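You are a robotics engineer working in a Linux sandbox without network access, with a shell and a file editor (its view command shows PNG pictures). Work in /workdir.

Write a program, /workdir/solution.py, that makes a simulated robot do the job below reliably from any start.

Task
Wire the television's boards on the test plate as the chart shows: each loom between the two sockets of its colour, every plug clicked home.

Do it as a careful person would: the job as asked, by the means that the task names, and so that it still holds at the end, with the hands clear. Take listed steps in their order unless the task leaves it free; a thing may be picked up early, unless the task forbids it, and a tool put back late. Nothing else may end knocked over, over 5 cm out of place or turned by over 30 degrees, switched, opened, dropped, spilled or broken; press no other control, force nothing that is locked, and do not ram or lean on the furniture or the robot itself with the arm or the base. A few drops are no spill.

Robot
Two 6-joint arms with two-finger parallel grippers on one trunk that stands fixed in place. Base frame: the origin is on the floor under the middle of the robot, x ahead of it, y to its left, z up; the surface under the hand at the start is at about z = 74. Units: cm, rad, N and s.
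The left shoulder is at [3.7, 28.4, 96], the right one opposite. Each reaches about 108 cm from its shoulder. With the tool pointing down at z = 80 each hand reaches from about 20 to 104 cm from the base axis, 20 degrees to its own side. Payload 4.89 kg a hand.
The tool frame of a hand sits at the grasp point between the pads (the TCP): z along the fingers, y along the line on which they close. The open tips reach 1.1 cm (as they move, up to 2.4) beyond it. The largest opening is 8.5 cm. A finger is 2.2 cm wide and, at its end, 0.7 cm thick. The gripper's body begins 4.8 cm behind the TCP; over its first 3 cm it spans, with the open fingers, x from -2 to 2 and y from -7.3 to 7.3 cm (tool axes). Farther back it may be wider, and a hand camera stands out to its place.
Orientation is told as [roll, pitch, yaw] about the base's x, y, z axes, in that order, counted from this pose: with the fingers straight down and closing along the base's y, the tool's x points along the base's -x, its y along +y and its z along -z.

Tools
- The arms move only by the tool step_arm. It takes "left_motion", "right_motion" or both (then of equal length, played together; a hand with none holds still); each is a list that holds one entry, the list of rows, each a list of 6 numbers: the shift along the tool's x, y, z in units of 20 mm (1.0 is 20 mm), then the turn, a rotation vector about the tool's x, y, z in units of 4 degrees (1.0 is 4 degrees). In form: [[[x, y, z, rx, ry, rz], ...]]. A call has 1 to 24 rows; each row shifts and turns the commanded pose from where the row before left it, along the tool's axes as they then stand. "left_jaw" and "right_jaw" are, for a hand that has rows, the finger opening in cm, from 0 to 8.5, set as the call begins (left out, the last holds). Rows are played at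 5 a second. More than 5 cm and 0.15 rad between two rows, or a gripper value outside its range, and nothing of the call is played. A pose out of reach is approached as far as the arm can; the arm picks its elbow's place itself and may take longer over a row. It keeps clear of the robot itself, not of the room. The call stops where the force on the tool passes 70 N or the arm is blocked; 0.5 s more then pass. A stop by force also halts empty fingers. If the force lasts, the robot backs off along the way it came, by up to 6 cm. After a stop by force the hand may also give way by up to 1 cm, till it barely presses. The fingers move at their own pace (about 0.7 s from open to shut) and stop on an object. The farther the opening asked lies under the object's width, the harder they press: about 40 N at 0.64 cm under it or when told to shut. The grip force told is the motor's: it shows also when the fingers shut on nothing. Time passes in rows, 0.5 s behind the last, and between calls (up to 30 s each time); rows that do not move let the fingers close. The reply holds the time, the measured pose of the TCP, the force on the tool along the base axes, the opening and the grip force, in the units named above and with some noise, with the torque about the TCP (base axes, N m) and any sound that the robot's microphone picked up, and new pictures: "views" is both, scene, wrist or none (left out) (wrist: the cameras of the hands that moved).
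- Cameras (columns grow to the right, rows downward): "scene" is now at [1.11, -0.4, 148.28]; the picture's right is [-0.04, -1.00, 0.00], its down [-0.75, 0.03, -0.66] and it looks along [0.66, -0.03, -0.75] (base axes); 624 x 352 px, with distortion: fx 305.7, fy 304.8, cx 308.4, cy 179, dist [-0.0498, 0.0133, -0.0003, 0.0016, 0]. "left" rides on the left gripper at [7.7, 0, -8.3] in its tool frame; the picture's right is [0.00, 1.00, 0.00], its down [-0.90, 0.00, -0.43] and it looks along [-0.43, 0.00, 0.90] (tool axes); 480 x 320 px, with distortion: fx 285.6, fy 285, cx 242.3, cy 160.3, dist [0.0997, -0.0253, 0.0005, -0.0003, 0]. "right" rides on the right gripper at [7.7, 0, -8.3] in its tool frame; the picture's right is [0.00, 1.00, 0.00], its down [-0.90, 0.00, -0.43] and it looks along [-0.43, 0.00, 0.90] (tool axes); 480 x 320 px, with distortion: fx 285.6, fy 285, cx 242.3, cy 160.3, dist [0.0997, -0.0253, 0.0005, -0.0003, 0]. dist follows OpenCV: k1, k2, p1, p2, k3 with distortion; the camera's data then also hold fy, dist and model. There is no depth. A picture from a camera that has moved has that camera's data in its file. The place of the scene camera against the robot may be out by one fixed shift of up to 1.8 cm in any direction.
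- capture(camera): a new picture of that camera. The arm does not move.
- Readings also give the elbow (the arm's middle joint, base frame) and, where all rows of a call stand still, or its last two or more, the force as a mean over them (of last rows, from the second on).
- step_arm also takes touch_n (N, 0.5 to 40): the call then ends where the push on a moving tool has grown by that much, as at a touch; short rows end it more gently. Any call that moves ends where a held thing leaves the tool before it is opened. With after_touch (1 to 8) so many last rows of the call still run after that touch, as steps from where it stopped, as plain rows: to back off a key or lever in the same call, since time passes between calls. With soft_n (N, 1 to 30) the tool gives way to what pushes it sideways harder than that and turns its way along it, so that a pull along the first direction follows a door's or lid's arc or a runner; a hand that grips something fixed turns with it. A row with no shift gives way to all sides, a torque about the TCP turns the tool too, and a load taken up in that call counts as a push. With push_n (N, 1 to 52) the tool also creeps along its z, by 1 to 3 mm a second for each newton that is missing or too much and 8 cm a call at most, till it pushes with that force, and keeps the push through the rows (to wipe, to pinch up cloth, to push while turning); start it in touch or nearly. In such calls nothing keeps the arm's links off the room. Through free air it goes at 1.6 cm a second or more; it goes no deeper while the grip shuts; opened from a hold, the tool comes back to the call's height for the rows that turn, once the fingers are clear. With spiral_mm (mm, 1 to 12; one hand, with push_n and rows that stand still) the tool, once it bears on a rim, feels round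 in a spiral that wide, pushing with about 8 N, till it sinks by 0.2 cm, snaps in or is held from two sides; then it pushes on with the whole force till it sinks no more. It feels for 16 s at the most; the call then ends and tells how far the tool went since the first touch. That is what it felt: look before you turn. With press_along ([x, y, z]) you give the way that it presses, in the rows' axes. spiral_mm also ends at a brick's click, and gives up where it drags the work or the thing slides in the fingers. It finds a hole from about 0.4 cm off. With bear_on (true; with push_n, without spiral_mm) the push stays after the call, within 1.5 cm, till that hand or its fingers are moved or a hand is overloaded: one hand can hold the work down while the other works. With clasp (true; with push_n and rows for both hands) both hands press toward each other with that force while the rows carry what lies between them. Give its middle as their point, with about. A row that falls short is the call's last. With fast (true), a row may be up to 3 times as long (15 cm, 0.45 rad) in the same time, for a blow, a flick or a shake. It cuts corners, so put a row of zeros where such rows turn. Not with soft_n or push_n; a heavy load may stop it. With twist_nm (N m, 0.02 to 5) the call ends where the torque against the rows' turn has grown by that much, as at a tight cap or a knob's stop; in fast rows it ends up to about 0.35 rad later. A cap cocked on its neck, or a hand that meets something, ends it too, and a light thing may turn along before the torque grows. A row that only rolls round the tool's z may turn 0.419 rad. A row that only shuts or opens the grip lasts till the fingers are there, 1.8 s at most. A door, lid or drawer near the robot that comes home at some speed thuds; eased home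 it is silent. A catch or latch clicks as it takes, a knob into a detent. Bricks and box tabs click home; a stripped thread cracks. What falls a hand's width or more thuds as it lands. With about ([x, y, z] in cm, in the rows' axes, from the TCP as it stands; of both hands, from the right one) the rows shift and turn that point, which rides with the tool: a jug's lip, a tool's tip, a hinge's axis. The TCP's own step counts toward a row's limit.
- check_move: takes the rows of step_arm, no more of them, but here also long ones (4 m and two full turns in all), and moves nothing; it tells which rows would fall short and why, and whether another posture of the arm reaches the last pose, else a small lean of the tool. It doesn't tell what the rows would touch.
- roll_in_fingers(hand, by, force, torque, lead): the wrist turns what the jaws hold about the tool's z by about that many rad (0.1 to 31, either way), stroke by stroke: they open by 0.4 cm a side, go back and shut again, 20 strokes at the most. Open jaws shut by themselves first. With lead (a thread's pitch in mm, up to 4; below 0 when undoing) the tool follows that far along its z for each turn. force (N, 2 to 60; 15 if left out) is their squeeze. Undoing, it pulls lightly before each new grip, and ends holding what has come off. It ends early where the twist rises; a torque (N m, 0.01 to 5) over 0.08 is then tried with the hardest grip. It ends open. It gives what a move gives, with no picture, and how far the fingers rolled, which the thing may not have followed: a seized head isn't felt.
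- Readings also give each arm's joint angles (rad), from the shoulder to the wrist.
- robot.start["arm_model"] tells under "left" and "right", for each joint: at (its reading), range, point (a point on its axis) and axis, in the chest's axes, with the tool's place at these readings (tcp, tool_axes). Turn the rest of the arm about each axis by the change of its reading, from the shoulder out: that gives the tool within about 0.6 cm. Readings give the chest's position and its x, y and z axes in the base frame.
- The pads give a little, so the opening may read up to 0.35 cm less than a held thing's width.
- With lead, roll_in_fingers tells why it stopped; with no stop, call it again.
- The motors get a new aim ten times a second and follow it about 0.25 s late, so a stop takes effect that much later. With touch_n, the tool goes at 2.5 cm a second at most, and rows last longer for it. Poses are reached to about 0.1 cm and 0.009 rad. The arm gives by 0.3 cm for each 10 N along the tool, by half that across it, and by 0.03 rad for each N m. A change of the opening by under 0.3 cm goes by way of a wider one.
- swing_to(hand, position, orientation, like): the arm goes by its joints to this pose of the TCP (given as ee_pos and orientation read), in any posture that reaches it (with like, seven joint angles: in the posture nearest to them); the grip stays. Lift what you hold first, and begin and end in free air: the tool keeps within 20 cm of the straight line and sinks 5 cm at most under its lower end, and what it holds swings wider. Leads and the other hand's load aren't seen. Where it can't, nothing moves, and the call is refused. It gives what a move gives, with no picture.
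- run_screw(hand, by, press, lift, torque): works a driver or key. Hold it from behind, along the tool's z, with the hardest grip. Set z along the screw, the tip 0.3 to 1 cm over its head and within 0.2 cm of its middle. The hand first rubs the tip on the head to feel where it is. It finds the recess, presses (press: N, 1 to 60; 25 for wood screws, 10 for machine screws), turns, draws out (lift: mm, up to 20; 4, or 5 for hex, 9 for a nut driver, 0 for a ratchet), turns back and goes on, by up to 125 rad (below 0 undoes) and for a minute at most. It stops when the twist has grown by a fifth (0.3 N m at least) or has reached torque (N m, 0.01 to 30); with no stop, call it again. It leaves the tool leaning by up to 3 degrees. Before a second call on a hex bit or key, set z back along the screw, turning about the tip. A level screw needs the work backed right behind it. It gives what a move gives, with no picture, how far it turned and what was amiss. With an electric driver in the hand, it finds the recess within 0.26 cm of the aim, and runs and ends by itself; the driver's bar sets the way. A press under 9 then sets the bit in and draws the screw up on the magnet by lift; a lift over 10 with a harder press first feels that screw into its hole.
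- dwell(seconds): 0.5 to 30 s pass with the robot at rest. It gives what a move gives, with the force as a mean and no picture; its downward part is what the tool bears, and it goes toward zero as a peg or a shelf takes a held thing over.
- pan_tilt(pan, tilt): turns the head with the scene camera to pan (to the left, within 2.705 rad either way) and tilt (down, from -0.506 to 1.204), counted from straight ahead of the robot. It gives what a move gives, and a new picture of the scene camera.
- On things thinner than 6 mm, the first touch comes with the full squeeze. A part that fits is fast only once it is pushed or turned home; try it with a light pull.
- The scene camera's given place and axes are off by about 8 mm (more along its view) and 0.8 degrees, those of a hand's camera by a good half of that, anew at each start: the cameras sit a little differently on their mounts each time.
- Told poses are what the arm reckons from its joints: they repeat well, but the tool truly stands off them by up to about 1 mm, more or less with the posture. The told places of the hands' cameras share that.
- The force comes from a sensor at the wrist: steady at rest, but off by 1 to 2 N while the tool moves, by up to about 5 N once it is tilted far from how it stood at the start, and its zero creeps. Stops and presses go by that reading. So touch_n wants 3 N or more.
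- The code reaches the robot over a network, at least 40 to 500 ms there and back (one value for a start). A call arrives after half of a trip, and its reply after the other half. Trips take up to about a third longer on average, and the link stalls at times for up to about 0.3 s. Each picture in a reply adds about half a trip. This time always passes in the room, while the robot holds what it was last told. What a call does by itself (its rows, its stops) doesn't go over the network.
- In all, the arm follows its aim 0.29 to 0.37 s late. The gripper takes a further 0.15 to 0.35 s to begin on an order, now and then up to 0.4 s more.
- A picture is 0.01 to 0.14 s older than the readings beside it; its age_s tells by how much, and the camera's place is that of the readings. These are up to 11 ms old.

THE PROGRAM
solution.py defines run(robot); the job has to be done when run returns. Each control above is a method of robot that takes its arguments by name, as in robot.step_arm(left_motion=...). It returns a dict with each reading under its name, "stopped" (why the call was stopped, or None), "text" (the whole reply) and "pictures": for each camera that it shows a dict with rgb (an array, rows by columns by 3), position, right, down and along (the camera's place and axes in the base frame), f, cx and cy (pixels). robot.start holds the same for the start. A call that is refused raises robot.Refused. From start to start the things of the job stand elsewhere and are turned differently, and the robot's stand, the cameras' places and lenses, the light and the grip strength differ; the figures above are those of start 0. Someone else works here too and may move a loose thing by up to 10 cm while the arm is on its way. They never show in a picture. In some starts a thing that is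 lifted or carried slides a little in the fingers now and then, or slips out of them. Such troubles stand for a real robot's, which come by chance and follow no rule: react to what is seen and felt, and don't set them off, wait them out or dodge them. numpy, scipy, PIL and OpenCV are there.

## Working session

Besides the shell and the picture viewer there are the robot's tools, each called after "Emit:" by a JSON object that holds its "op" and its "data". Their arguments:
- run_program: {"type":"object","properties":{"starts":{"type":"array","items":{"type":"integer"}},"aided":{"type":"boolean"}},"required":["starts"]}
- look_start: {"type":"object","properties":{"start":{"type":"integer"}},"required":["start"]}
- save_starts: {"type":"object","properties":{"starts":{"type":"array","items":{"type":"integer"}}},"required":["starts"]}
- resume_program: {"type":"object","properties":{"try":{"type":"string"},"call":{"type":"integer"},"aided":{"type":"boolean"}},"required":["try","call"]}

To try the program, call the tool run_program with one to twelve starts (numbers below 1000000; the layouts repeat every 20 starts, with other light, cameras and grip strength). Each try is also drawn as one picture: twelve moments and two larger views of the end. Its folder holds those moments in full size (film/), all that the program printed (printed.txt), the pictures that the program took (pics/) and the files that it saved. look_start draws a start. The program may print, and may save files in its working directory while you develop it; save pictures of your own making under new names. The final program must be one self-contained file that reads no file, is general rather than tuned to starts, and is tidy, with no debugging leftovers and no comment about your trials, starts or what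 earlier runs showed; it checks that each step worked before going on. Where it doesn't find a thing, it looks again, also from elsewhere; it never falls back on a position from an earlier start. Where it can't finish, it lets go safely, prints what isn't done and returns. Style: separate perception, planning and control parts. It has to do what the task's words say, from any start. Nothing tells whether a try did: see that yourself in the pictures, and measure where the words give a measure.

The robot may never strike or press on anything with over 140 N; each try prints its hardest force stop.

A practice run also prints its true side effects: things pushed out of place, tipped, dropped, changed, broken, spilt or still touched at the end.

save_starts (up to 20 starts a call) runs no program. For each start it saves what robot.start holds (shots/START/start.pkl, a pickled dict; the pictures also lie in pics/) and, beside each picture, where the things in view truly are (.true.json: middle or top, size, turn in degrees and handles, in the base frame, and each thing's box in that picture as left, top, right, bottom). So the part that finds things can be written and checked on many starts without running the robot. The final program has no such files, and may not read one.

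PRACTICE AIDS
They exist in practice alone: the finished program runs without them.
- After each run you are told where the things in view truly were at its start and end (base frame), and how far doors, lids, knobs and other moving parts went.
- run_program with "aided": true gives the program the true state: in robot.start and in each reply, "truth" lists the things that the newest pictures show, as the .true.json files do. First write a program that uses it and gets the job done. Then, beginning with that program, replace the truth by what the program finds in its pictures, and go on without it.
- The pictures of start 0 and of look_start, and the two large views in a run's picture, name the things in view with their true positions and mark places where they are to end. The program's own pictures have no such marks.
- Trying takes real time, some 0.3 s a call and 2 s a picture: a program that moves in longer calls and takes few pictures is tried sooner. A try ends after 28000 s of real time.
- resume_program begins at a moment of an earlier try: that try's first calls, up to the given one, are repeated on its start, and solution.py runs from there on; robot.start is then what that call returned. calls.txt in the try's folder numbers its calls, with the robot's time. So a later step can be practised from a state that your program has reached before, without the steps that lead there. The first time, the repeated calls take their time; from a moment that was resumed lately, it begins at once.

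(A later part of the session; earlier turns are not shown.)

```bash
cd /workdir && cat src/a_head.py src/e_plan.py
```

```text
"""Wire the television's boards: five looms, ten plugs, each clicked into a socket of its colour.

The plugs lie flat and the sockets face up, so a plug is taken by its narrow sides with the
hand leaning over its lead, turned tongue-down and pressed home.  The loom's other plug is
stood on its tongue on the way, and is then fetched from there.

Parts: the workpieces' shapes, PERCEPTION, PLANNING, CONTROL, THE JOB.  Units: cm, rad, N.
"""
import contextlib
import functools
import itertools
import math
from dataclasses import dataclass

import cv2
import numpy as np
from scipy.optimize import least_squares
from scipy.spatial import cKDTree
from scipy.spatial.transform import Rotation

X, Y, Z = np.eye(3)
HANDS = ("left", "right")
TABLE_Z = 74.0

# The test plate in its own frame: origin on the table under its middle, axes as on the chart.
PLATE_HALF = (11.8, 19.0)
BOARD_Z = 1.45
GREEN_BOARDS = ((-11.0, -0.6, -18.3, 2.1), (1.3, 7.0, -4.5, 3.4), (0.9, 9.9, -18.5, -13.7))
BROWN_BOARDS = ((-11.0, 4.9, 4.8, 18.2), (1.8, 7.1, -12.1, -6.1))
# The plate itself and what stands on it, as x from, x to, y from, y to, top.
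PLATE_PARTS = (
    (-PLATE_HALF[0], PLATE_HALF[0], -PLATE_HALF[1], PLATE_HALF[1], 0.5),
    *((*board, BOARD_Z) for board in GREEN_BOARDS + BROWN_BOARDS),
    (8.1, 10.5, -4.2, 18.2, BOARD_Z), (8.9, 10.0, -2.0, 9.2, 1.8),              # backlight strip, its lamps
    (-3.0, -1.0, -13.2, -9.9, 2.25), (-8.3, -6.0, -6.6, -4.3, 1.6),             # tuner can, processor
    (1.6, 3.9, 13.0, 17.0, 3.2), (-4.1, -0.8, 12.9, 16.4, 3.5),                 # heat sink, transformer
    (-8.2, -6.2, 14.5, 16.5, 3.9), (-8.3, -7.3, 12.5, 13.5, 2.6), (-3.7, -2.7, 8.6, 11.1, 2.6),  # capacitors
    (7.6, 11.2, -12.7, -6.1, 2.1), (7.9, 9.2, -18.2, -14.4, 2.4),               # loudspeaker, keys
)
# Middles of the socket mouths.  The looms are wired in this order.
SOCKETS = {
    "blue": ((5.0, -0.5, 2.67), (-2.5, -5.5, 2.67)),
    "green": ((5.5, -9.0, 2.67), (-7.5, -10.5, 2.67)),
    "orange": ((4.5, -16.0, 2.67), (-5.0, -15.8, 2.67)),
    "yellow": ((9.4, 14.0, 2.67), (1.2, 8.0, 2.67)),
    "red": ((-7.5, 8.0, 2.67), (-7.5, -0.5, 2.67)),
}
SOCKET_HALF_THICK, SOCKET_WALL = 0.7, 0.2

# The chart leans back from its foot.
CHART_HALF_WIDTH, CHART_LENGTH, CHART_LEAN = 21.0, 29.7, math.radians(25)

# A plug in its own frame: x out of its broad face, y across its width, z towards the tongue.
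PLUG_WIDTH = {"orange": 2.1, "green": 1.5, "blue": 2.8, "yellow": 1.8, "red": 2.4}
PLUG_HALF_THICK = 0.5
PLUG_BACK, PLUG_FRONT, PLUG_TIP = -1.35, 0.65, 1.35
LEAD_RADIUS, LEAD_LENGTH = 0.2, 26.0


def unit(v):
    v = np.asarray(v, float)
    return v / np.linalg.norm(v)


def turn(rotvec):
    return Rotation.from_rotvec(rotvec).as_matrix()


def rotvec_of(matrix):
    return Rotation.from_matrix(matrix).as_rotvec()


@dataclass(frozen=True)
class Pose:
    """A frame: its origin p and the matrix R whose columns are its axes."""
    p: np.ndarray
    R: np.ndarray

    def __matmul__(self, other):
        return Pose(self.p + self.R @ other.p, self.R @ other.R)

    def inverse(self):
        return Pose(-self.R.T @ self.p, self.R.T)

    def apply(self, points):
        return np.asarray(points, float) @ self.R.T + self.p

    def local(self, points):
        return (np.asarray(points, float) - self.p) @ self.R

    def shifted(self, by):
        return Pose(self.p + by, self.R)

    def nudged(self, twist):
        """Shifted by twist[:3] and turned by twist[3:], both in its own axes."""
        return self @ Pose(np.asarray(twist[:3], float), turn(twist[3:]))

    def towards(self, other, share):
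        spin = turn(share * rotvec_of(self.R.T @ other.R))
        return Pose(self.p + share * (other.p - self.p), self.R @ spin)

    def gap(self, other):
        """Distance and angle to another pose."""
        return (float(np.linalg.norm(other.p - self.p)),
                float(np.linalg.norm(rotvec_of(self.R.T @ other.R))))




# =============================================================================================
# PLANNING
# =============================================================================================

TOOL_DOWN = np.diag([-1.0, 1.0, -1.0])
CAMERA_AT = np.array([7.7, 0.0, -8.3])
CAMERA_ALONG = unit([-0.43, 0.0, 0.90])
OTHER_FACE = Pose(np.zeros(3), turn(math.pi * Z))  # a plug is the same from both faces
WIDE_OPEN = 8.5
RUN_UP = 7.0        # the straight way to a grasp, along the fingers
HOVER = 2.5         # a held plug waits this high over its seat
TRAVEL_HEIGHT = 24.0

# Where a loom's second plug can be stood, from its first socket and along the plate's axes.
STANDS = {"blue": ((0, 8.5),), "green": ((0.3, -8.0),), "orange": ((0, -8.8),),
          "yellow": ((0, 8.5), (0, -8.0)), "red": ((0, -9.0),)}
# Seen from a plug that is held tongue-down, its twin hangs this far aside and below.
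HANG_ASIDE, HANG_BELOW = 4.0, 13.6


def tool_axes(yaw, lean):
    """Tool axes with the fingers pointing down and, by `lean`, towards the heading `yaw` (degrees)."""
    return turn(math.radians(yaw) * Z) @ turn(-math.radians(lean) * Y) @ TOOL_DOWN


def camera_pose(target, distance, axes):
    """The tool pose with these axes from which the hand camera looks at `target`."""
    return Pose(np.asarray(target, float) - axes @ (CAMERA_ALONG * distance + CAMERA_AT), axes)


def between(start, end, step=3.0, angle=0.12):
    """Evenly spaced poses from one pose (left out) to another."""
    distance, spin = start.gap(end)
    count = max(1, math.ceil(distance / step), math.ceil(spin / angle))
    return [start.towards(end, (k + 1) / count) for k in range(count)]


def along(poses, step=3.0, angle=0.25):
    return poses[:1] + [pose for a, b in zip(poses, poses[1:]) for pose in between(a, b, step, angle)]


def backed(tool, by=RUN_UP):
    return tool.shifted(-by * tool.R[:, 2])


def at_height(pose, z):
    return pose.shifted((z - pose.p[2]) * Z)


def finger_reach(opening):
    """How far the fingertips stand beyond the TCP."""
    return 2.44 - 1.32 * ((opening - 1.5) / 7) ** 2


@functools.lru_cache(maxsize=None)
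def hand_shape(opening):
    """The hand as balls in the tool frame, one a row: x, y, z, radius."""
    tip, gap = finger_reach(opening), opening / 2
    balls = [(0, 0, z, 3.9) for z in (-9, -12.5, -16, -19)] + [(0, 0, -23.8, 4.6)]
    balls += [(8.0, 0, -9.5, 2.1), (5.0, 0, -10, 1.2), (-5.0, 0, -8.5, 2.2)]  # the camera, its stalk, the block opposite
    for sign in (-1, 1):
        balls += [(0, sign * (gap + 1.5), -3.8, 2), (0, sign * 4.9, -6.5, 2)]
        for back, x, y in itertools.product((0, 0.4, 0.9, 1.6, 2.6), np.linspace(-1.1, 1.1, 5), (0, 0.4, 0.8)):
            balls.append((x, sign * (gap + y), tip - back, 0))
        for back, x in itertools.product((0.55, 1.0, 1.5, 2.1, 2.8, 3.5, 4.3, 5.1), (-0.9, 0, 0.9)):
            out = np.interp(back, (0.55, 1.8, 3.4, 5.1), (1.45, 1.8, 2.4, 3.1))
            balls.append((x, sign * (gap + out), tip - back, 0))
    return np.array(balls)


def box_in(frame, low, high):
    low, high = np.array(low, float), np.array(high, float)
    return Pose(frame.apply((low + high) / 2), frame.R), (high - low) / 2


def plug_box(colour, plug):
    half = PLUG_WIDTH[colour] / 2
    return box_in(plug, (-PLUG_HALF_THICK, -half, PLUG_BACK), (PLUG_HALF_THICK, half, PLUG_TIP))


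def lead_between(first, second, sway=np.zeros(3)):
    """Points along the curve that a lead takes between its two plugs."""
    ends = [plug.apply(PLUG_BACK * Z) for plug in (first, second)]
    pull = 0.72 * math.sqrt(max(LEAD_LENGTH ** 2 - np.sum((ends[0] - ends[1]) ** 2), 0)) - 0.4 * np.linalg.norm(sway)
    bends = [end - pull * plug.R[:, 2] + sway for end, plug in zip(ends, (first, second))]
    t = np.linspace(0, 1, 30)[:, None]
    return (1 - t) ** 3 * ends[0] + 3 * (1 - t) * t * ((1 - t) * bends[0] + t * bends[1]) + t ** 3 * ends[1]


def seat_pose(plate, colour, k):
    """Where a plug is when it is home in a socket."""
    return plate @ Pose(np.array(SOCKETS[colour][k]) + PLUG_FRONT * Z, plug_axes(-Z, -X))


def stand_pose(plate, colour, stand):
    """Where a loom's second plug is when it stands on its tongue."""
    x, y = np.add(SOCKETS[colour][0][:2], stand)
    ground = max([top for x0, x1, y0, y1, top in PLATE_PARTS if x0 < x < x1 and y0 < y < y1], default=0)
    return plate @ Pose(np.array([x, y, ground + PLUG_TIP]), plug_axes(-Z, -X))


def fixed_boxes(plate, chart):
    """The plate with all that stands on it, and the chart (or the strip where it may be)."""
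    boxes = [box_in(plate, (x0, y0, -1), (x1, y1, top)) for x0, x1, y0, y1, top in PLATE_PARTS]
    for colour, _, mouth in all_sockets():
        half = np.array([SOCKET_HALF_THICK, PLUG_WIDTH[colour] / 2 + SOCKET_WALL, 0])
        boxes.append(box_in(plate, mouth - half - 2 * Z, mouth + half))
    foot = plate @ (chart or plate_pose(PLATE_HALF[0] + 3, 0, 0, 0))
    half = CHART_HALF_WIDTH + (1 if chart else 12)
    boxes.append(box_in(foot.nudged([0, 0, 0, 0, CHART_LEAN, 0]), (-0.8, -half, -1), (14, half, CHART_LENGTH + 2)))
    return boxes


class Room:
    """What the hand keeps off: the table, boxes and lying leads, and arched leads, which give way."""

    def __init__(self, table, boxes, leads=(), arches=()):
        self.table, self.boxes, self.leads, self.arches = table, list(boxes), list(leads), list(arches)
        self.middles, self.axes, self.halves = map(np.array, zip(*((f.p, f.R, half) for f, half in self.boxes)))
        self.lead_tree, self.arch_tree = (cKDTree(np.vstack([[0, 0, -999], *lines])) for lines in (leads, arches))

    def plus(self, boxes=(), leads=(), arches=()):
        return Room(self.table, self.boxes + list(boxes), self.leads + list(leads), self.arches + list(arches))

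    def box_gap(self, points):
        """Each point's distance from the nearest box; below zero inside one."""
        over = abs(np.einsum("nbi,bij->nbj", points[:, None] - self.middles, self.axes)) - self.halves
        return (np.linalg.norm(np.maximum(over, 0), axis=-1) + np.minimum(over.max(-1), 0)).min(1)

    def gap(self, tools, opening):
        """The hand's least distance from firm things.  The table is well known and may be neared."""
        shape = hand_shape(opening)
        points = np.vstack([tool.apply(shape[:, :3]) for tool in tools])
        gaps = np.min([self.box_gap(points), points[:, 2] - self.table + 0.4,
                       self.lead_tree.query(points)[0] - LEAD_RADIUS], axis=0)
        return float(np.min(gaps - np.tile(shape[:, 3], len(tools))))

    def arch_gaps(self, tools, opening):
        shape = hand_shape(opening)
        return np.array([np.min(self.arch_tree.query(tool.apply(shape[:, :3]))[0] - shape[:, 3]) for tool in tools])

    def brush(self, tools, opening):
        """How much the hand comes among the arches on its way through these poses."""
        return float(np.maximum(1.5 - self.arch_gaps(tools, opening), 0).sum())

    def free(self, tools, opening, margin):
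        return self.arch_gaps(tools, opening).min() > margin and self.gap(tools, opening) > margin

    def way_out(self, tool, opening):
        """Waypoints that draw the hand back, first sideways where it stands in an arch."""
        def trouble(way):
            tools = along([tool] + way, 1.5)[2:]
            return self.brush(tools, opening) + 0.05 * len(tools) + 5 * max(0.5 - self.gap(tools, opening), 0)

        clear, far = backed(tool, 3.5), backed(tool, RUN_UP + 2)
        return min(([clear, clear.nudged([0, aside, 0, 0, 0, 0]), far.nudged([0, aside, 0, 0, 0, 0])]
                    for aside in (0, -5, 5)), key=trouble)

    def route(self, start, goal, opening):
        """Waypoints for an empty hand: straight where that is free, else over the top."""
        if self.free(along([start, goal]), opening, 2.0):
            return [goal]
        top = self.table + TRAVEL_HEIGHT
        return [at_height(start, max(start.p[2], top)), at_height(goal, max(goal.p[2], top)), goal]


@dataclass(frozen=True)
class Grasp:
    """The tool in the plug's frame, the width between the shut pads, and the play at each open one."""
    hold: Pose
    width: float
    play: float
    cost: float

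    @property
    def jaw(self):
        return round(self.width + 2 * self.play, 2)


def slanted(tip, slant, width):
    """A hold across the plug's y, the fingers slanted by `slant` from its face towards its tongue."""
    sin, cos = math.sin(slant), math.cos(slant)
    axes = np.array([[sin, 0, -cos], [0, 1, 0], [cos, 0, sin]])
    return Pose(np.array(tip) - finger_reach(width) * axes[:, 2], axes)


@functools.lru_cache(maxsize=None)
def side_grasps(colour):
    """Grasps by a plug's narrow sides that leave the pads clear of the socket, the best first."""
    width, grasps = PLUG_WIDTH[colour], []
    side = np.array(list(itertools.product(np.linspace(-0.45, 0.45, 10), [0], np.linspace(-1.3, 0.6, 20))))
    for degrees, spare, out in itertools.product((48, 55, 62, 70), (0.4, 0.6, 0.85, 1.1), (0.25, 0.4, 0.48, 0.6)):
        slant = math.radians(degrees)
        hold = slanted((out, 0, PLUG_FRONT - spare - (SOCKET_HALF_THICK - out) / math.tan(slant)), slant, width)
        on_pad = hold.local(side)
        covered = np.mean((abs(on_pad[:, 0]) < 1.1) & (on_pad[:, 2] < finger_reach(width)))
        for play in (0.65, 0.5, 0.35):
            cost = 0.7 * (0.6 - covered) + 0.008 * abs(degrees - 55) + (0.65 - play) ** 2 * 1.5
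            grasps.append(Grasp(hold, width, play, cost))
    return sorted(grasps, key=lambda grasp: grasp.cost)


@functools.lru_cache(maxsize=None)
def lead_grasps():
    """Pinches of the lead right behind the plug, the best first."""
    grasps = []
    for degrees, spin, play in itertools.product((0, 25, 50), range(-80, 81, 20), (0.55, 0.35)):
        slant = math.radians(degrees)
        hold = slanted((-0.4, 0, PLUG_BACK - 0.3 - 1.1 * math.cos(slant)), slant, 2 * LEAD_RADIUS)
        hold = Pose(np.zeros(3), turn(math.radians(spin) * Z)) @ hold
        grasps.append(Grasp(hold, 2 * LEAD_RADIUS, play, 0.001 * (degrees + abs(spin)) + 0.5 * (0.55 - play)))
    return sorted(grasps, key=lambda grasp: grasp.cost)


def best_grasp(room, plug, goal, grasps):
    """The grasp with the best balance of room and firmness, both at `plug` and at `goal`; or None."""
    enough, best = 0.45, (-math.inf, None)
    for grasp in grasps:
        if enough - grasp.cost <= best[0]:
            break
        tool = plug @ grasp.hold
        gap = room.gap([tool], grasp.jaw)
        if gap > 0 and min(gap, enough) - grasp.cost > best[0]:
            gap = min(gap, room.gap([goal @ grasp.hold] + [backed(tool, by) for by in (1, 3, RUN_UP)], grasp.jaw))
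            if gap > 0 and min(gap, enough) - grasp.cost > best[0]:
                best = (min(gap, enough) - grasp.cost, grasp)
    return best[1]


def faces(plug, like):
    """The plug's two equal poses, the one whose face is nearer to `like`'s first."""
    return sorted((plug, plug @ OTHER_FACE), key=lambda pose: pose.gap(like)[1])


def face_up(plug):
    return plug if plug.R[2, 0] > 0 else plug @ OTHER_FACE


def lead_plug(plugs, stand):
    """A lying loom's plugs, first the one that, stood up, has its twin on the side of the stand."""
    first, second = map(face_up, plugs)
    aside = first.local(second.p)[1] - second.local(first.p)[1]
    return (first, second) if aside * stand[1] > 0 else (second, first)


def lies_ready(plug, twin, table):
    """Whether a loom lies flat on the table in a U, its plugs side by side."""
    _, aside, ahead = plug.local(twin.p)
    return (min(plug.R[2, 0], twin.R[2, 0]) > 0.85 and max(plug.p[2], twin.p[2]) < table + 1.3
            and plug.R[:, 2] @ twin.R[:, 2] > 0.6 and 2.5 < abs(aside) < 9 and abs(ahead) < 3.5)


def stand_up(plug, twin, swing):
    """Plug poses that raise a lying loom's U upright, close to the table, and lift it.

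    The U also swings about the twin, by `swing` degrees, so that the wrist comes towards the robot.
    """
    heading = unit(plug.R[:, 2] * [1, 1, 0])
    spin = turn(math.copysign(math.radians(swing), heading[1]) * Z)
    upright = Pose(twin.p + spin @ (plug.p - twin.p) + 2.5 * Z, spin @ plug_axes(-Z, heading))
    return [plug.shifted(1.5 * Z), upright, upright.shifted(16 * Z)]


def pick_plans(room, colour, plug, twin, seat, margin=0.5):
    """Ways to take a lying loom and stand it up, as (grasp, plug poses), the plainest first."""
    grasp = best_grasp(room.plus([plug_box(colour, twin)]), plug, seat, side_grasps(colour))
    for swing in (0, 15, 30, 45, 60) if grasp else ():
        rise = stand_up(plug, twin, swing)
        tools = along([pose @ grasp.hold for pose in rise])
        if room.free(tools, grasp.width, 0.3) and room.free(tools[4:], grasp.width, margin):
            yield grasp, rise


def carry_routes(room, start, seat, stand, grasp):
    """Plug poses from a lifted loom to over its first socket, setting the twin on its stand; the best first."""
    side = math.copysign(1, stand[1])
    over = seat.shifted(seat.R @ [-stand[0], stand[1] - side * HANG_ASIDE, 0])
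    landing = [over.shifted(16 * Z), over.shifted(3.5 * Z), seat.shifted(HOVER * Z)]
    hanging = np.array([[0, side * 4.7, below] for below in np.linspace(0, HANG_BELOW + PLUG_TIP, 6)])
    routes = []
    for height, inwards in itertools.product((23, 28, 34), (0, 7, 14)):
        top = room.table + height
        route = [start, at_height(start.shifted(-inwards * X), top), at_height(over, top)]
        poses = along(route)
        points = np.vstack([pose.apply(hanging) for pose in poses])
        gap = min(room.box_gap(points).min(), room.arch_tree.query(points)[0].min() - 2,
                  room.gap([pose @ grasp.hold for pose in poses], grasp.width))
        routes.append((0.02 * (height + inwards) - min(gap, 3.0), route[1:] + landing))
    return [route for _, route in sorted(routes, key=lambda entry: entry[0])]


def fetch_route(room, plug, seat, grasp):
    """Plug poses from where a loom's second plug stands to over its socket."""
    def trouble(route):
        poses = along(route, 1.5)
        tools = [pose @ grasp.hold for pose in poses]
        gap = min(room.gap(tools, grasp.width), room.box_gap(np.array([pose.apply(PLUG_TIP * Z) for pose in poses])).min())
        return room.brush(tools, grasp.width) + 0.05 * len(poses) + 10 * max(0.8 - gap, 0)

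    routes = []
    for rise, back, share in itertools.product((0.5, 3, 6), (0, 2), (0, 0.6, 1)):
        top = max(seat.p[2] + HOVER, plug.p[2] + 1.5) + rise
        corner = seat.shifted(seat.R @ [back, share * seat.local(plug.p)[1], 0])
        routes.append([at_height(plug, top), at_height(corner, top), seat.shifted(HOVER * Z)])
    return min(routes, key=trouble)


def lying_places(room, plate, colour, plug, twin, stand):
    """Pairs of poses beside the plate to which a loom's plugs can be moved for picking; the nearest first."""
    aside = math.copysign(PLUG_WIDTH[colour] + 3.2, stand[1])
    side = math.copysign(1, plate.local(plug.p + twin.p - plate.p)[1])
    pairs = []
    for x, y, heading in itertools.product(np.arange(-26, 21, 1.5), np.arange(22, 37, 1.5), range(45, 136, 15)):
        tongue = turn(-side * math.radians(heading) * Z) @ X
        first = plate @ Pose(np.array([x, side * y, PLUG_HALF_THICK]), plug_axes(tongue, Z))
        pairs.append((first, first.shifted(aside * first.R[:, 1])))
    if lies_ready(plug, plug.shifted(aside * plug.R[:, 1]), room.table):
        pairs.append((plug, plug.shifted(aside * plug.R[:, 1])))
    if lies_ready(twin, twin.shifted(aside * twin.R[:, 1]), room.table):
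        pairs.append((twin.shifted(-aside * twin.R[:, 1]), twin))

    def effort(pair):
        return sum(np.linalg.norm(new.p - old.p) + 5 * np.linalg.norm(new.R[:, 2] - old.R[:, 2])
                   for new, old in zip(pair, (plug, twin)))

    for first, second in sorted(pairs, key=effort):
        middles = np.array([first.p, second.p])
        if (room.box_gap(middles).min() > 3.0 and room.lead_tree.query(middles)[0].min() > 3.0
                and room.box_gap(lead_between(first, second)).min() > 0.8):
            plan = next(pick_plans(room, colour, first, second, seat_pose(plate, colour, 0), 1.5), None)
            if plan:
                yield (first, second), plan


def viewpoints(room, target, opening):
    """Free tool poses that show `target`: low and near ones first, each well apart from the one before."""
    options = []
    for yaw, (distance, lean) in itertools.product(range(-75, 76, 15), ((23, 30), (28, 20), (33, 5))):
        pose = camera_pose(target, distance, tool_axes(yaw, lean))
        if room.free([pose], opening, 1.5):
            options.append((0.1 * distance + 0.015 * abs(abs(yaw) - 25), pose))
    taken = []
    while options:
        def worth(option):
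            sight = option[1].R @ CAMERA_ALONG
            apart = min((math.acos(min(1.0, sight @ other.R @ CAMERA_ALONG)) for other in taken), default=0)
            return 4 * min(apart, 0.8) - option[0]

        taken.append(options.pop(max(range(len(options)), key=lambda k: worth(options[k])))[1])
        yield taken[-1]
```

```bash
cd /workdir && cat src/f_arm.py src/g_job.py
```

```text
# =============================================================================================
# CONTROL
# =============================================================================================

class Trouble(Exception):
    """A step did not work."""


def rows_from(start, poses):
    """The rows of step_arm that lead from `start` through the poses."""
    steps = (a.inverse() @ b for a, b in zip([start] + poses, poses))
    return [[float(v) for v in (*step.p / 2, *np.degrees(rotvec_of(step.R)) / 4)] for step in steps]


class Arm:
    """One arm.  It keeps its commanded pose and, to be able to go back, the trail of earlier ones."""

    def __init__(self, robot, hand, readings):
        self.robot, self.hand, self.readings = robot, hand, readings
        self.side = 1 if hand == "left" else -1
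        self.aim, self.jaw, self.trail = self.pose, WIDE_OPEN, []
        self.heard = []

    @property
    def pose(self):
        spin = Rotation.from_euler("xyz", self.readings[self.hand + "_orientation"]).as_matrix()
        return Pose(np.array(self.readings[self.hand + "_ee_pos"], float), spin @ TOOL_DOWN)

    @property
    def force(self):
        return np.array(self.readings[self.hand + "_wrist_force"], float)

    @property
    def opening(self):
        return self.readings[self.hand + "_grip_width"]

    def reaches(self, poses):
        """Whether the arm can go through these poses, in straight lines from where it is."""
        try:
            reply = self.robot.check_move(**{self.hand + "_motion": [rows_from(self.aim, list(poses))]})
        except self.robot.Refused:
            return False
        return "short" not in reply["text"]

    def play(self, poses, jaw=None, rest=0, **feel):
        """Play poses, one a row, then `rest` still rows.  Returns why it stopped early, or None."""
        poses = list(poses)
        poses += [poses[-1] if poses else self.aim] * rest
        for first in range(0, len(poses), 24):
            part = poses[first:first + 24]
            order = {self.hand + "_motion": [rows_from(self.aim, part)], **feel}
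            if jaw is not None:
                order[self.hand + "_jaw"] = self.jaw = float(jaw)
            try:
                reply = self.robot.step_arm(**order)
            except self.robot.Refused as refusal:
                raise Trouble(f"the {self.hand} arm refused a move: {refusal}")
            self.readings.update(reply)
            self.heard += [line for line in reply["text"].splitlines() if "heard" in line]
            stopped = reply["stopped"] or ("out of reach" if "out of reach" in reply["text"] else None)
            self.aim = self.pose if stopped or "push_n" in feel else part[-1]
            if stopped:
                return stopped
        return None

    def go(self, waypoints, step=3.0, angle=0.12, **options):
        """Straight from waypoint to waypoint; anything that stops the arm is Trouble."""
        poses = [self.aim]
        for waypoint in waypoints:
            poses += between(poses[-1], waypoint, step, angle)
        stopped = self.play(poses[1:], **options)
        if stopped:
            self.trail += poses[:1 + min(range(len(poses)), key=lambda k: sum(poses[k].gap(self.aim)))]
            raise Trouble(f"the {self.hand} arm was stopped: {stopped}")
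        self.trail += poses[:-1]

    def retrace(self):
        """Back along the trail."""
        trail, self.trail = self.trail[::-1], []
        self.go(trail, step=2.0)
        self.trail = []

    def set_jaw(self, jaw):
        self.play([], jaw=jaw, rest=6)

    def press_down(self, spiral_mm):
        """Feel for the hole under the held thing and press it in.  Returns whether it clicked."""
        before = len(self.heard)
        self.play([], rest=5, push_n=22, spiral_mm=spiral_mm, press_along=[float(v) for v in self.aim.R.T @ -Z])
        return any("snap" in sound or "click" in sound for sound in self.heard[before:])

    def picture(self):
        return self.robot.capture(camera=self.hand)["pictures"][self.hand]


# =============================================================================================
# THE JOB
# =============================================================================================

# Views of the sockets for the left hand, mirrored for the right: target, distance, yaw, lean.
SURVEY_VIEWS = (((0, 4, 2.5), 30, 0, 0), ((-4, 6, 2.5), 18, 0, 30),
                ((2, 6, 2.5), 19, -35, 0), ((0, 7, 2.5), 20, 90, -55))
LOOKING_JAW = 4.0


class Bench:
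    """What is known of the plate, the chart and the looms."""

    def __init__(self, plate, chart):
        self.survey, self.chart = Survey(plate), chart
        self.home = set()   # (colour, index) of the sockets with a plug clicked home
        self.lying = {}     # colour: the Loom, while neither plug is home
        self.loose = {}     # colour: the pose of the other plug, while one is home
        self.sway = {}      # colour: the side to which its arch leans

    @property
    def plate(self):
        return self.survey.plate

    def seat(self, colour, k):
        return seat_pose(self.plate, colour, k)

    def empty(self, colour):
        return [k for k in (0, 1) if (colour, k) not in self.home]

    def room(self, without=None):
        """All that is in the way, but for the loose parts of the loom `without`."""
        boxes = fixed_boxes(self.plate, self.chart) + [plug_box(colour, self.seat(colour, k)) for colour, k in self.home]
        leads, arches = [], []
        for colour in SOCKETS:
            empty = self.empty(colour)
            if colour == without:
                continue
            if not empty:
                sway = 6 * self.sway.get(colour, 0) * self.plate.R[:, 1]
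                arches.append(lead_between(self.seat(colour, 0), self.seat(colour, 1), sway))
            elif len(empty) == 1 and colour in self.loose:
                boxes.append(plug_box(colour, self.loose[colour]))
                arches.append(lead_between(self.seat(colour, 1 - empty[0]), self.loose[colour]))
            elif colour in self.lying:
                boxes += [plug_box(colour, plug) for plug in self.lying[colour].plugs]
                leads.append(self.lying[colour].lead)
        return Room(self.plate.p[2], boxes, leads, arches)


class Job:
    def __init__(self, robot):
        self.robot, self.bench = robot, None
        readings = dict(robot.start)
        self.arms = {hand: Arm(robot, hand, readings) for hand in HANDS}
        self.models = {colour: PlugModel(colour) for colour in SOCKETS}
        self.worker = {colour: self.arm_for(pair[0][1]) for colour, pair in SOCKETS.items()}
        self.last_held = {}

    def arm_for(self, side):
        return self.arms["left" if side > 0 else "right"]

    # ----- moving an empty hand -------------------------------------------------------------

    def park(self, arm):
        spot = Pose(np.array([50, 56 * arm.side, TABLE_Z + 34]), TOOL_DOWN)
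        if arm.aim.gap(spot)[0] > 1:
            arm.go([at_height(arm.aim, max(arm.aim.p[2], TABLE_Z + TRAVEL_HEIGHT + 4)), spot], jaw=WIDE_OPEN)

    def way_to(self, arm, goal, jaw):
        """Waypoints to a pose, once the other arm is out of the way."""
        self.park(self.arm_for(-arm.side))
        return self.bench.room().route(arm.aim, goal, max(jaw, arm.jaw))

    def travel(self, arm, goal, jaw):
        arm.go(self.way_to(arm, goal, jaw), jaw=jaw, rest=2)

    def withdraw(self, arm, jaw):
        """Open the fingers and draw the hand back."""
        arm.set_jaw(jaw)
        arm.go(self.bench.room().way_out(arm.aim, jaw), step=1.2)

    # ----- looking --------------------------------------------------------------------------

    def view(self, arm):
        return View(arm.picture(), self.bench.survey.mount[arm.hand])

    def view_from(self, arm, pose, jaw=WIDE_OPEN):
        self.travel(arm, pose, jaw)
        return self.view(arm)

    def views_from(self, arm, poses, jaw):
        """Views from those of the poses that are in reach."""
        for pose in poses:
            if arm.reaches(self.way_to(arm, pose, jaw)):
                yield self.view_from(arm, pose, jaw)

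    def find_bench(self):
        """Find the plate and the chart, then fix the plate and the hand cameras by the sockets."""
        for arm in self.arms.values():
            self.park(arm)
        pan, tilt = self.robot.start["head pan, tilt"]
        for to_left, down in ((0, 0), (0, -0.15), (0.4, 0), (-0.4, 0), (0, 0.2)):
            scene = View(self.robot.pan_tilt(pan=pan + to_left, tilt=tilt + down)["pictures"]["scene"])
            plate = find_plate(scene)
            if plate:
                self.bench = Bench(plate, find_chart(scene, plate))
                if self.bench.chart:
                    break
        if not self.bench:
            raise Trouble("the test plate is nowhere to be seen")
        survey = self.bench.survey
        for arm in self.arms.values():
            for k, (target, distance, yaw, lean) in enumerate(SURVEY_VIEWS):
                target = survey.plate.apply(np.multiply(target, [1, arm.side, 1]))
                view = self.view_from(arm, camera_pose(target, distance, tool_axes(yaw * arm.side, lean)))
                plate = align_plate(view, survey.plate, 7) if k == 0 else survey.plate
                if not survey.sightings:
                    survey.plate = plate
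                survey.add(arm.hand, view, spot_mouths(view, plate, 0.9))
                survey.solve()
            if survey.count(arm.hand) < 2:
                raise Trouble(f"the {arm.hand} hand's camera does not make out the sockets")

    def look_over(self, arm, x=-4, y=28):
        """Note the looms that lie flat on the table on this arm's side of the plate."""
        bench = self.bench
        target = bench.plate.apply([x, y * arm.side, PLUG_HALF_THICK])
        view = self.view_from(arm, camera_pose(target, 40, tool_axes(90 * arm.side, -25.5)))
        points = level_grid(Pose(target, bench.plate.R), np.arange(-32, 32, 0.3), np.arange(-24, 24, 0.3))
        points = points[view.shows(view.project(points), 8)]
        points = points[np.any(abs(bench.plate.local(points)[:, :2]) > PLATE_HALF, axis=1)]
        for colour, model in self.models.items():
            loom = find_loom(model, view, points) if len(bench.empty(colour)) == 2 else None
            known = bench.lying.get(colour)
            if loom and (not known or self.worker[colour] is arm or loom.merit > known.merit):
                bench.lying[colour], self.worker[colour] = loom, arm

    def loose_plugs(self, colour, views, centre, reach):
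        """Fits of this colour's loose plugs within `reach` of `centre`."""
        room, steps = self.bench.room(colour), np.arange(-reach, reach, 0.3)
        ground = Pose(np.append(centre[:2], room.table), np.eye(3))
        points = np.vstack([level_grid(ground, steps, steps, z).reshape(-1, 3) for z in np.arange(0.5, 6.5, 0.3)])
        return find_anyhow(self.models[colour], views, points, lambda places: room.box_gap(places) > 0.33)

    def look_closely(self, arm, colour, centre):
        """The loose plug at about `centre`, or None, and the views that show it."""
        views = []
        for view in self.views_from(arm, viewpoints(self.bench.room(), centre, LOOKING_JAW), LOOKING_JAW):
            views.append(view)
            fits = [fit for fit in self.loose_plugs(colour, views, centre, 4) if fit[1] > FAIR_FIT]
            if len(views) == 3 or (fits and fits[0][1] > SURE_FIT):
                return (fits[0][0] if fits else None), views
        return None, views

    def search(self, arm, colour, centres, wanted):
        """Loose plugs in any attitude, sought from high up round one centre after another."""
        found = []
        for centre in centres:
            centre = np.append(centre[:2], self.bench.plate.p[2] + 2)
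            poses = [camera_pose(centre, 35, tool_axes(yaw, 3)) for yaw in (-75, -25, 25, 75)]
            fits = self.loose_plugs(colour, list(self.views_from(arm, poses, WIDE_OPEN)), centre, 15)
            found = distinct_fits(found + [fit for fit in fits if fit[1] > FAIR_FIT])[:wanted]
            if len(found) == wanted and found[-1][1] > SURE_FIT:
                break
        if len(found) < wanted:
            raise Trouble("a plug is nowhere to be seen")
        return [plug for plug, _ in found]

    def find_loose_loom(self, colour):
        """The two plugs of a loom that is not plugged in."""
        bench, arm = self.bench, self.worker[colour]
        before = bench.lying.pop(colour, None)
        self.look_over(arm)
        if colour not in bench.lying and colour not in self.last_held and not before:
            self.look_over(self.arm_for(-arm.side))
        if colour not in bench.lying:
            centres = [plug.p for plug in before.plugs[:1]] if before else []
            centres = [self.last_held[colour]] + centres if colour in self.last_held else centres
            centres += [bench.plate.apply([x, y * arm.side, 0]) for y in (30, 5) for x in (-14, 10)]
            plugs = self.search(arm, colour, centres, 2)
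            bench.lying[colour] = Loom(tuple(plugs), lead_between(*plugs), FAIR_FIT)
        return bench.lying[colour].plugs

    def inspect(self):
        """Look at all sockets; those whose plugs are not down in them no longer count as done."""
        bench = self.bench
        for arm in self.arms.values():
            sockets = [(colour, k) for colour, k in bench.home if self.worker[colour] is arm]
            target = bench.plate.apply([0, 8 * arm.side, 3])
            poses = [camera_pose(target, 33, tool_axes(yaw, 12)) for yaw in (-20, 20)] if sockets else []
            views = list(self.views_from(arm, poses, WIDE_OPEN))
            mouths = set().union(*(spot_mouths(view, bench.plate, 0.4, sockets) for view in views))
            for colour, k in sockets:
                seen = [height_in_socket(self.models[colour], view, bench.seat(colour, k)) for view in views]
                heights = [height for height, score in seen if score > FAIR_FIT]
                if (colour, k) in mouths or min(heights, default=0) > 0.3:
                    bench.home.remove((colour, k))
                    bench.loose[colour] = bench.seat(colour, k).shifted(0.7 * Z)

    # ----- handling -------------------------------------------------------------------------

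    def close_on(self, arm, plug, grasp):
        """From the start of the run-up, take a plug."""
        tool = plug @ grasp.hold
        arm.go([backed(tool, 1.5)], step=1.5, jaw=grasp.jaw, rest=2)
        arm.play(between(arm.aim, tool, 0.3), touch_n=6)
        if arm.pose.gap(tool)[0] > 0.45:
            raise Trouble("the fingers met something short of the plug")
        arm.set_jaw(0)
        arm.trail = []
        if not -0.45 < arm.opening - grasp.width < 0.3:
            raise Trouble(f"the fingers shut to {arm.opening:.1f} cm on a width of {grasp.width:.1f} cm")

    def plug_in(self, arm, colour, k, grasp):
        """Click the held plug, which hangs over its socket, home."""
        model, seat, held = self.models[colour], self.bench.seat(colour, k), grasp.hold.inverse()
        for spiral_mm, ahead in ((4, 0), (6, 0), (6, 0.3), (6, -0.3)):
            arm.go([seat.shifted(HOVER * Z) @ held.inverse()], step=1, rest=2)
            if arm.opening < grasp.width - 0.6:
                raise Trouble("the plug has slipped out of the fingers")
            seen, score = model.refine([self.view(arm)], arm.pose @ held, HELD_SPREAD)
            if score > FAIR_FIT:
                held = arm.pose.inverse() @ seen
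            arm.go([seat.shifted(0.9 * Z + ahead * X) @ held.inverse()], step=1, rest=2)
            if not arm.press_down(spiral_mm):
                height, score = height_in_socket(model, self.view(arm), seat)
                if height > 0.12 or score < FAIR_FIT or (arm.pose @ held).p[2] > seat.p[2] + 0.15:
                    continue
            self.bench.home.add((colour, k))
            return
        raise Trouble("the plug does not click home")

    def shift_plug(self, arm, colour, plug, goal, room):
        """Move a plug by its lead to where it can be taken better.  Returns whether that could be tried."""
        for start in faces(plug, goal):
            grasp = best_grasp(room, start, goal, lead_grasps())
            if not grasp:
                continue
            top = max(start.p[2], goal.p[2]) + 1.0
            while room.box_gap(np.array([at_height(pose, top).p for pose in along([start, goal], 1.0)])).min() < 0.9:
                top += 1.0
            tool, *path = (pose @ grasp.hold for pose in (start, at_height(start, top), at_height(goal, top), goal))
            if arm.reaches(self.way_to(arm, backed(tool), grasp.jaw) + [tool] + path):
                self.travel(arm, backed(tool), grasp.jaw)
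                self.close_on(arm, start, grasp)
                arm.go(path[:2], step=1.0, angle=0.08)
                arm.play(between(arm.aim, path[2], 0.3), touch_n=6)
                self.withdraw(arm, grasp.jaw + 0.4)
                return True
        return False

    def lay_ready(self, arm, colour, plugs, stand):
        """Move a loom that cannot be taken as it lies."""
        room, refused = self.bench.room(colour), []
        for goals, (grasp, rise) in lying_places(room, self.bench.plate, colour, *plugs, stand):
            if any(distance < 3 and angle < 0.2 for distance, angle in map(goals[0].gap, refused)):
                continue
            outwards = 1.5 * unit((goals[0].p - [0, 28 * arm.side, 0]) * [1, 1, 0])
            tools = [pose @ grasp.hold for pose in [goals[0].shifted(outwards), goals[0].shifted(-outwards), *rise]]
            if arm.reaches(self.way_to(arm, backed(tools[0]), grasp.jaw) + tools):
                break
            refused.append(goals[0])
        else:
            raise Trouble("there is no free place to take the loom from")
        plugs = list(plugs)
        for k in sorted((0, 1), key=lambda k: -np.linalg.norm(goals[k].p - plugs[1 - k].p)):
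            distance, angle = plugs[k].gap(goals[k])
            if distance > 0.6 or angle > 0.2:
                if self.shift_plug(arm, colour, plugs[k], goals[k], room.plus([plug_box(colour, plugs[1 - k])])):
                    plugs[k] = goals[k]

    def choose_stand(self, colour):
        """The first of the places for a loom's second plug from which it could be taken again."""
        room, seat = self.bench.room(colour), self.bench.seat(colour, 1)
        for stand in STANDS[colour]:
            if best_grasp(room, stand_pose(self.bench.plate, colour, stand), seat, side_grasps(colour)):
                return stand
        return STANDS[colour][0]

    def plan_first(self, arm, colour, plug, twin, stand):
        """(grasp, tool poses that stand the loom up, tool poses that carry it), all in reach; or None."""
        room, seat = self.bench.room(colour), self.bench.seat(colour, 0)
        if not lies_ready(plug, twin, room.table):
            return None
        for grasp, rise in pick_plans(room, colour, plug, twin, seat):
            tool = plug @ grasp.hold
            way_in = self.way_to(arm, backed(tool), grasp.jaw) + [tool]
            routes = carry_routes(room, rise[-1], seat, stand, grasp)
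            rise = [pose @ grasp.hold for pose in rise]
            for route in routes[:4] if arm.reaches(way_in + rise) else ():
                route = [pose @ grasp.hold for pose in route]
                if arm.reaches(way_in + rise + route):
                    return grasp, rise, route
        return None

    def first_plug(self, colour):
        """Take a loom from the table, stand one plug beside the far socket and click the other into it."""
        bench, model = self.bench, self.models[colour]
        plugs = self.find_loose_loom(colour)
        arm, stand = self.worker[colour], self.choose_stand(colour)
        plug, twin = lead_plug(plugs, stand)
        plan = self.plan_first(arm, colour, plug, twin, stand)
        if plan:
            view = self.view_from(arm, backed(plug @ plan[0].hold), 6.0)
            (plug, score), (twin, _) = (model.refine([view], pose, LYING_SPREAD) for pose in (plug, twin))
            if score < FAIR_FIT:
                raise Trouble("the loom is no longer where it was")
            plan = self.plan_first(arm, colour, plug, twin, stand)
        if not plan:
            self.lay_ready(arm, colour, (plug, twin), stand)
            return
        grasp, rise, route = plan
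        self.close_on(arm, plug, grasp)
        try:
            arm.go(rise[:2], step=1.0, angle=0.08)
            arm.go(rise[2:] + route[:3], step=2.0, angle=0.08, rest=5)
            arm.go(route[3:], step=1.0)
            self.plug_in(arm, colour, 0, grasp)
        finally:
            self.last_held[colour] = arm.aim.p
        bench.loose[colour], bench.sway[colour] = stand_pose(bench.plate, colour, stand), math.copysign(1, stand[1])
        self.withdraw(arm, grasp.jaw)

    def plan_second(self, arm, colour, plug, seat):
        """(the plug's pose by the face that suits, grasp, tool poses to over the socket), all in reach; or None."""
        room = self.bench.room(colour)
        for pose in faces(plug, seat):
            grasp = best_grasp(room, pose, seat, side_grasps(colour))
            if grasp:
                tool, *route = (at @ grasp.hold for at in [pose] + fetch_route(room, pose, seat, grasp))
                if arm.reaches(self.way_to(arm, backed(tool), grasp.jaw) + [tool] + route):
                    return pose, grasp, route
        return None

    def second_plug(self, colour):
        """Fetch a loom's loose plug and click it into the empty socket."""
        bench, model, arm = self.bench, self.models[colour], self.worker[colour]
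        k = bench.empty(colour)[0]
        seat, other = bench.seat(colour, k), bench.seat(colour, 1 - k)
        plug, views = self.look_closely(arm, colour, bench.loose[colour].p)
        if not plug:
            centres = [(other.p + bench.loose[colour].p) / 2] + [other.p + 14 * way for way in (-X, Y, -Y, X)]
            bench.loose[colour], = self.search(arm, colour, centres, 1)
            return
        bench.loose[colour] = plug
        plan = self.plan_second(arm, colour, plug, seat)
        if plan:
            views.append(self.view_from(arm, backed(plan[0] @ plan[1].hold), LOOKING_JAW))
            plug, score = model.refine(views if len(views) == 3 else model.clearest(views, plug), plug, NEAR_SPREAD)
            if score < FAIR_FIT:
                raise Trouble("the second plug is no longer where it was")
            plan = self.plan_second(arm, colour, plug, seat)
        if not plan:
            goal = stand_pose(bench.plate, colour, self.choose_stand(colour))
            if not self.shift_plug(arm, colour, plug, goal, bench.room(colour)):
                raise Trouble("the second plug cannot be taken")
            bench.loose[colour] = goal
            return
        plug, grasp, route = plan
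        self.close_on(arm, plug, grasp)
        arm.go(route, step=1.2, angle=0.08)
        self.plug_in(arm, colour, k, grasp)
        self.withdraw(arm, grasp.jaw)

    def recover(self):
        """After a failed step: put back what is held and draw the hand away."""
        for arm in self.arms.values():
            with contextlib.suppress(Trouble):
                if arm.jaw == 0 and arm.opening > 0.2:
                    arm.retrace()
            with contextlib.suppress(Trouble):
                if arm.jaw == 0 or arm.aim.p[2] < TABLE_Z + 8:
                    self.withdraw(arm, arm.jaw or min(max(arm.opening + 1.0, 2.0), WIDE_OPEN))

    def wire(self, colour):
        for _ in range(6):
            empty = self.bench.empty(colour)
            if not empty:
                return
            try:
                (self.first_plug if len(empty) == 2 else self.second_plug)(colour)
            except Trouble as trouble:
                print(f"{colour}: {trouble}")
                self.recover()

    def do(self):
        self.find_bench()
        for _ in range(1):
            for colour in SOCKETS:
                self.wire(colour)
            self.inspect()
        for arm in self.arms.values():
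            self.park(arm)


def run(robot):
    job = Job(robot)
    job.do()
    print("not done:", [(colour, k) for colour in SOCKETS for k in job.bench.empty(colour)])
```

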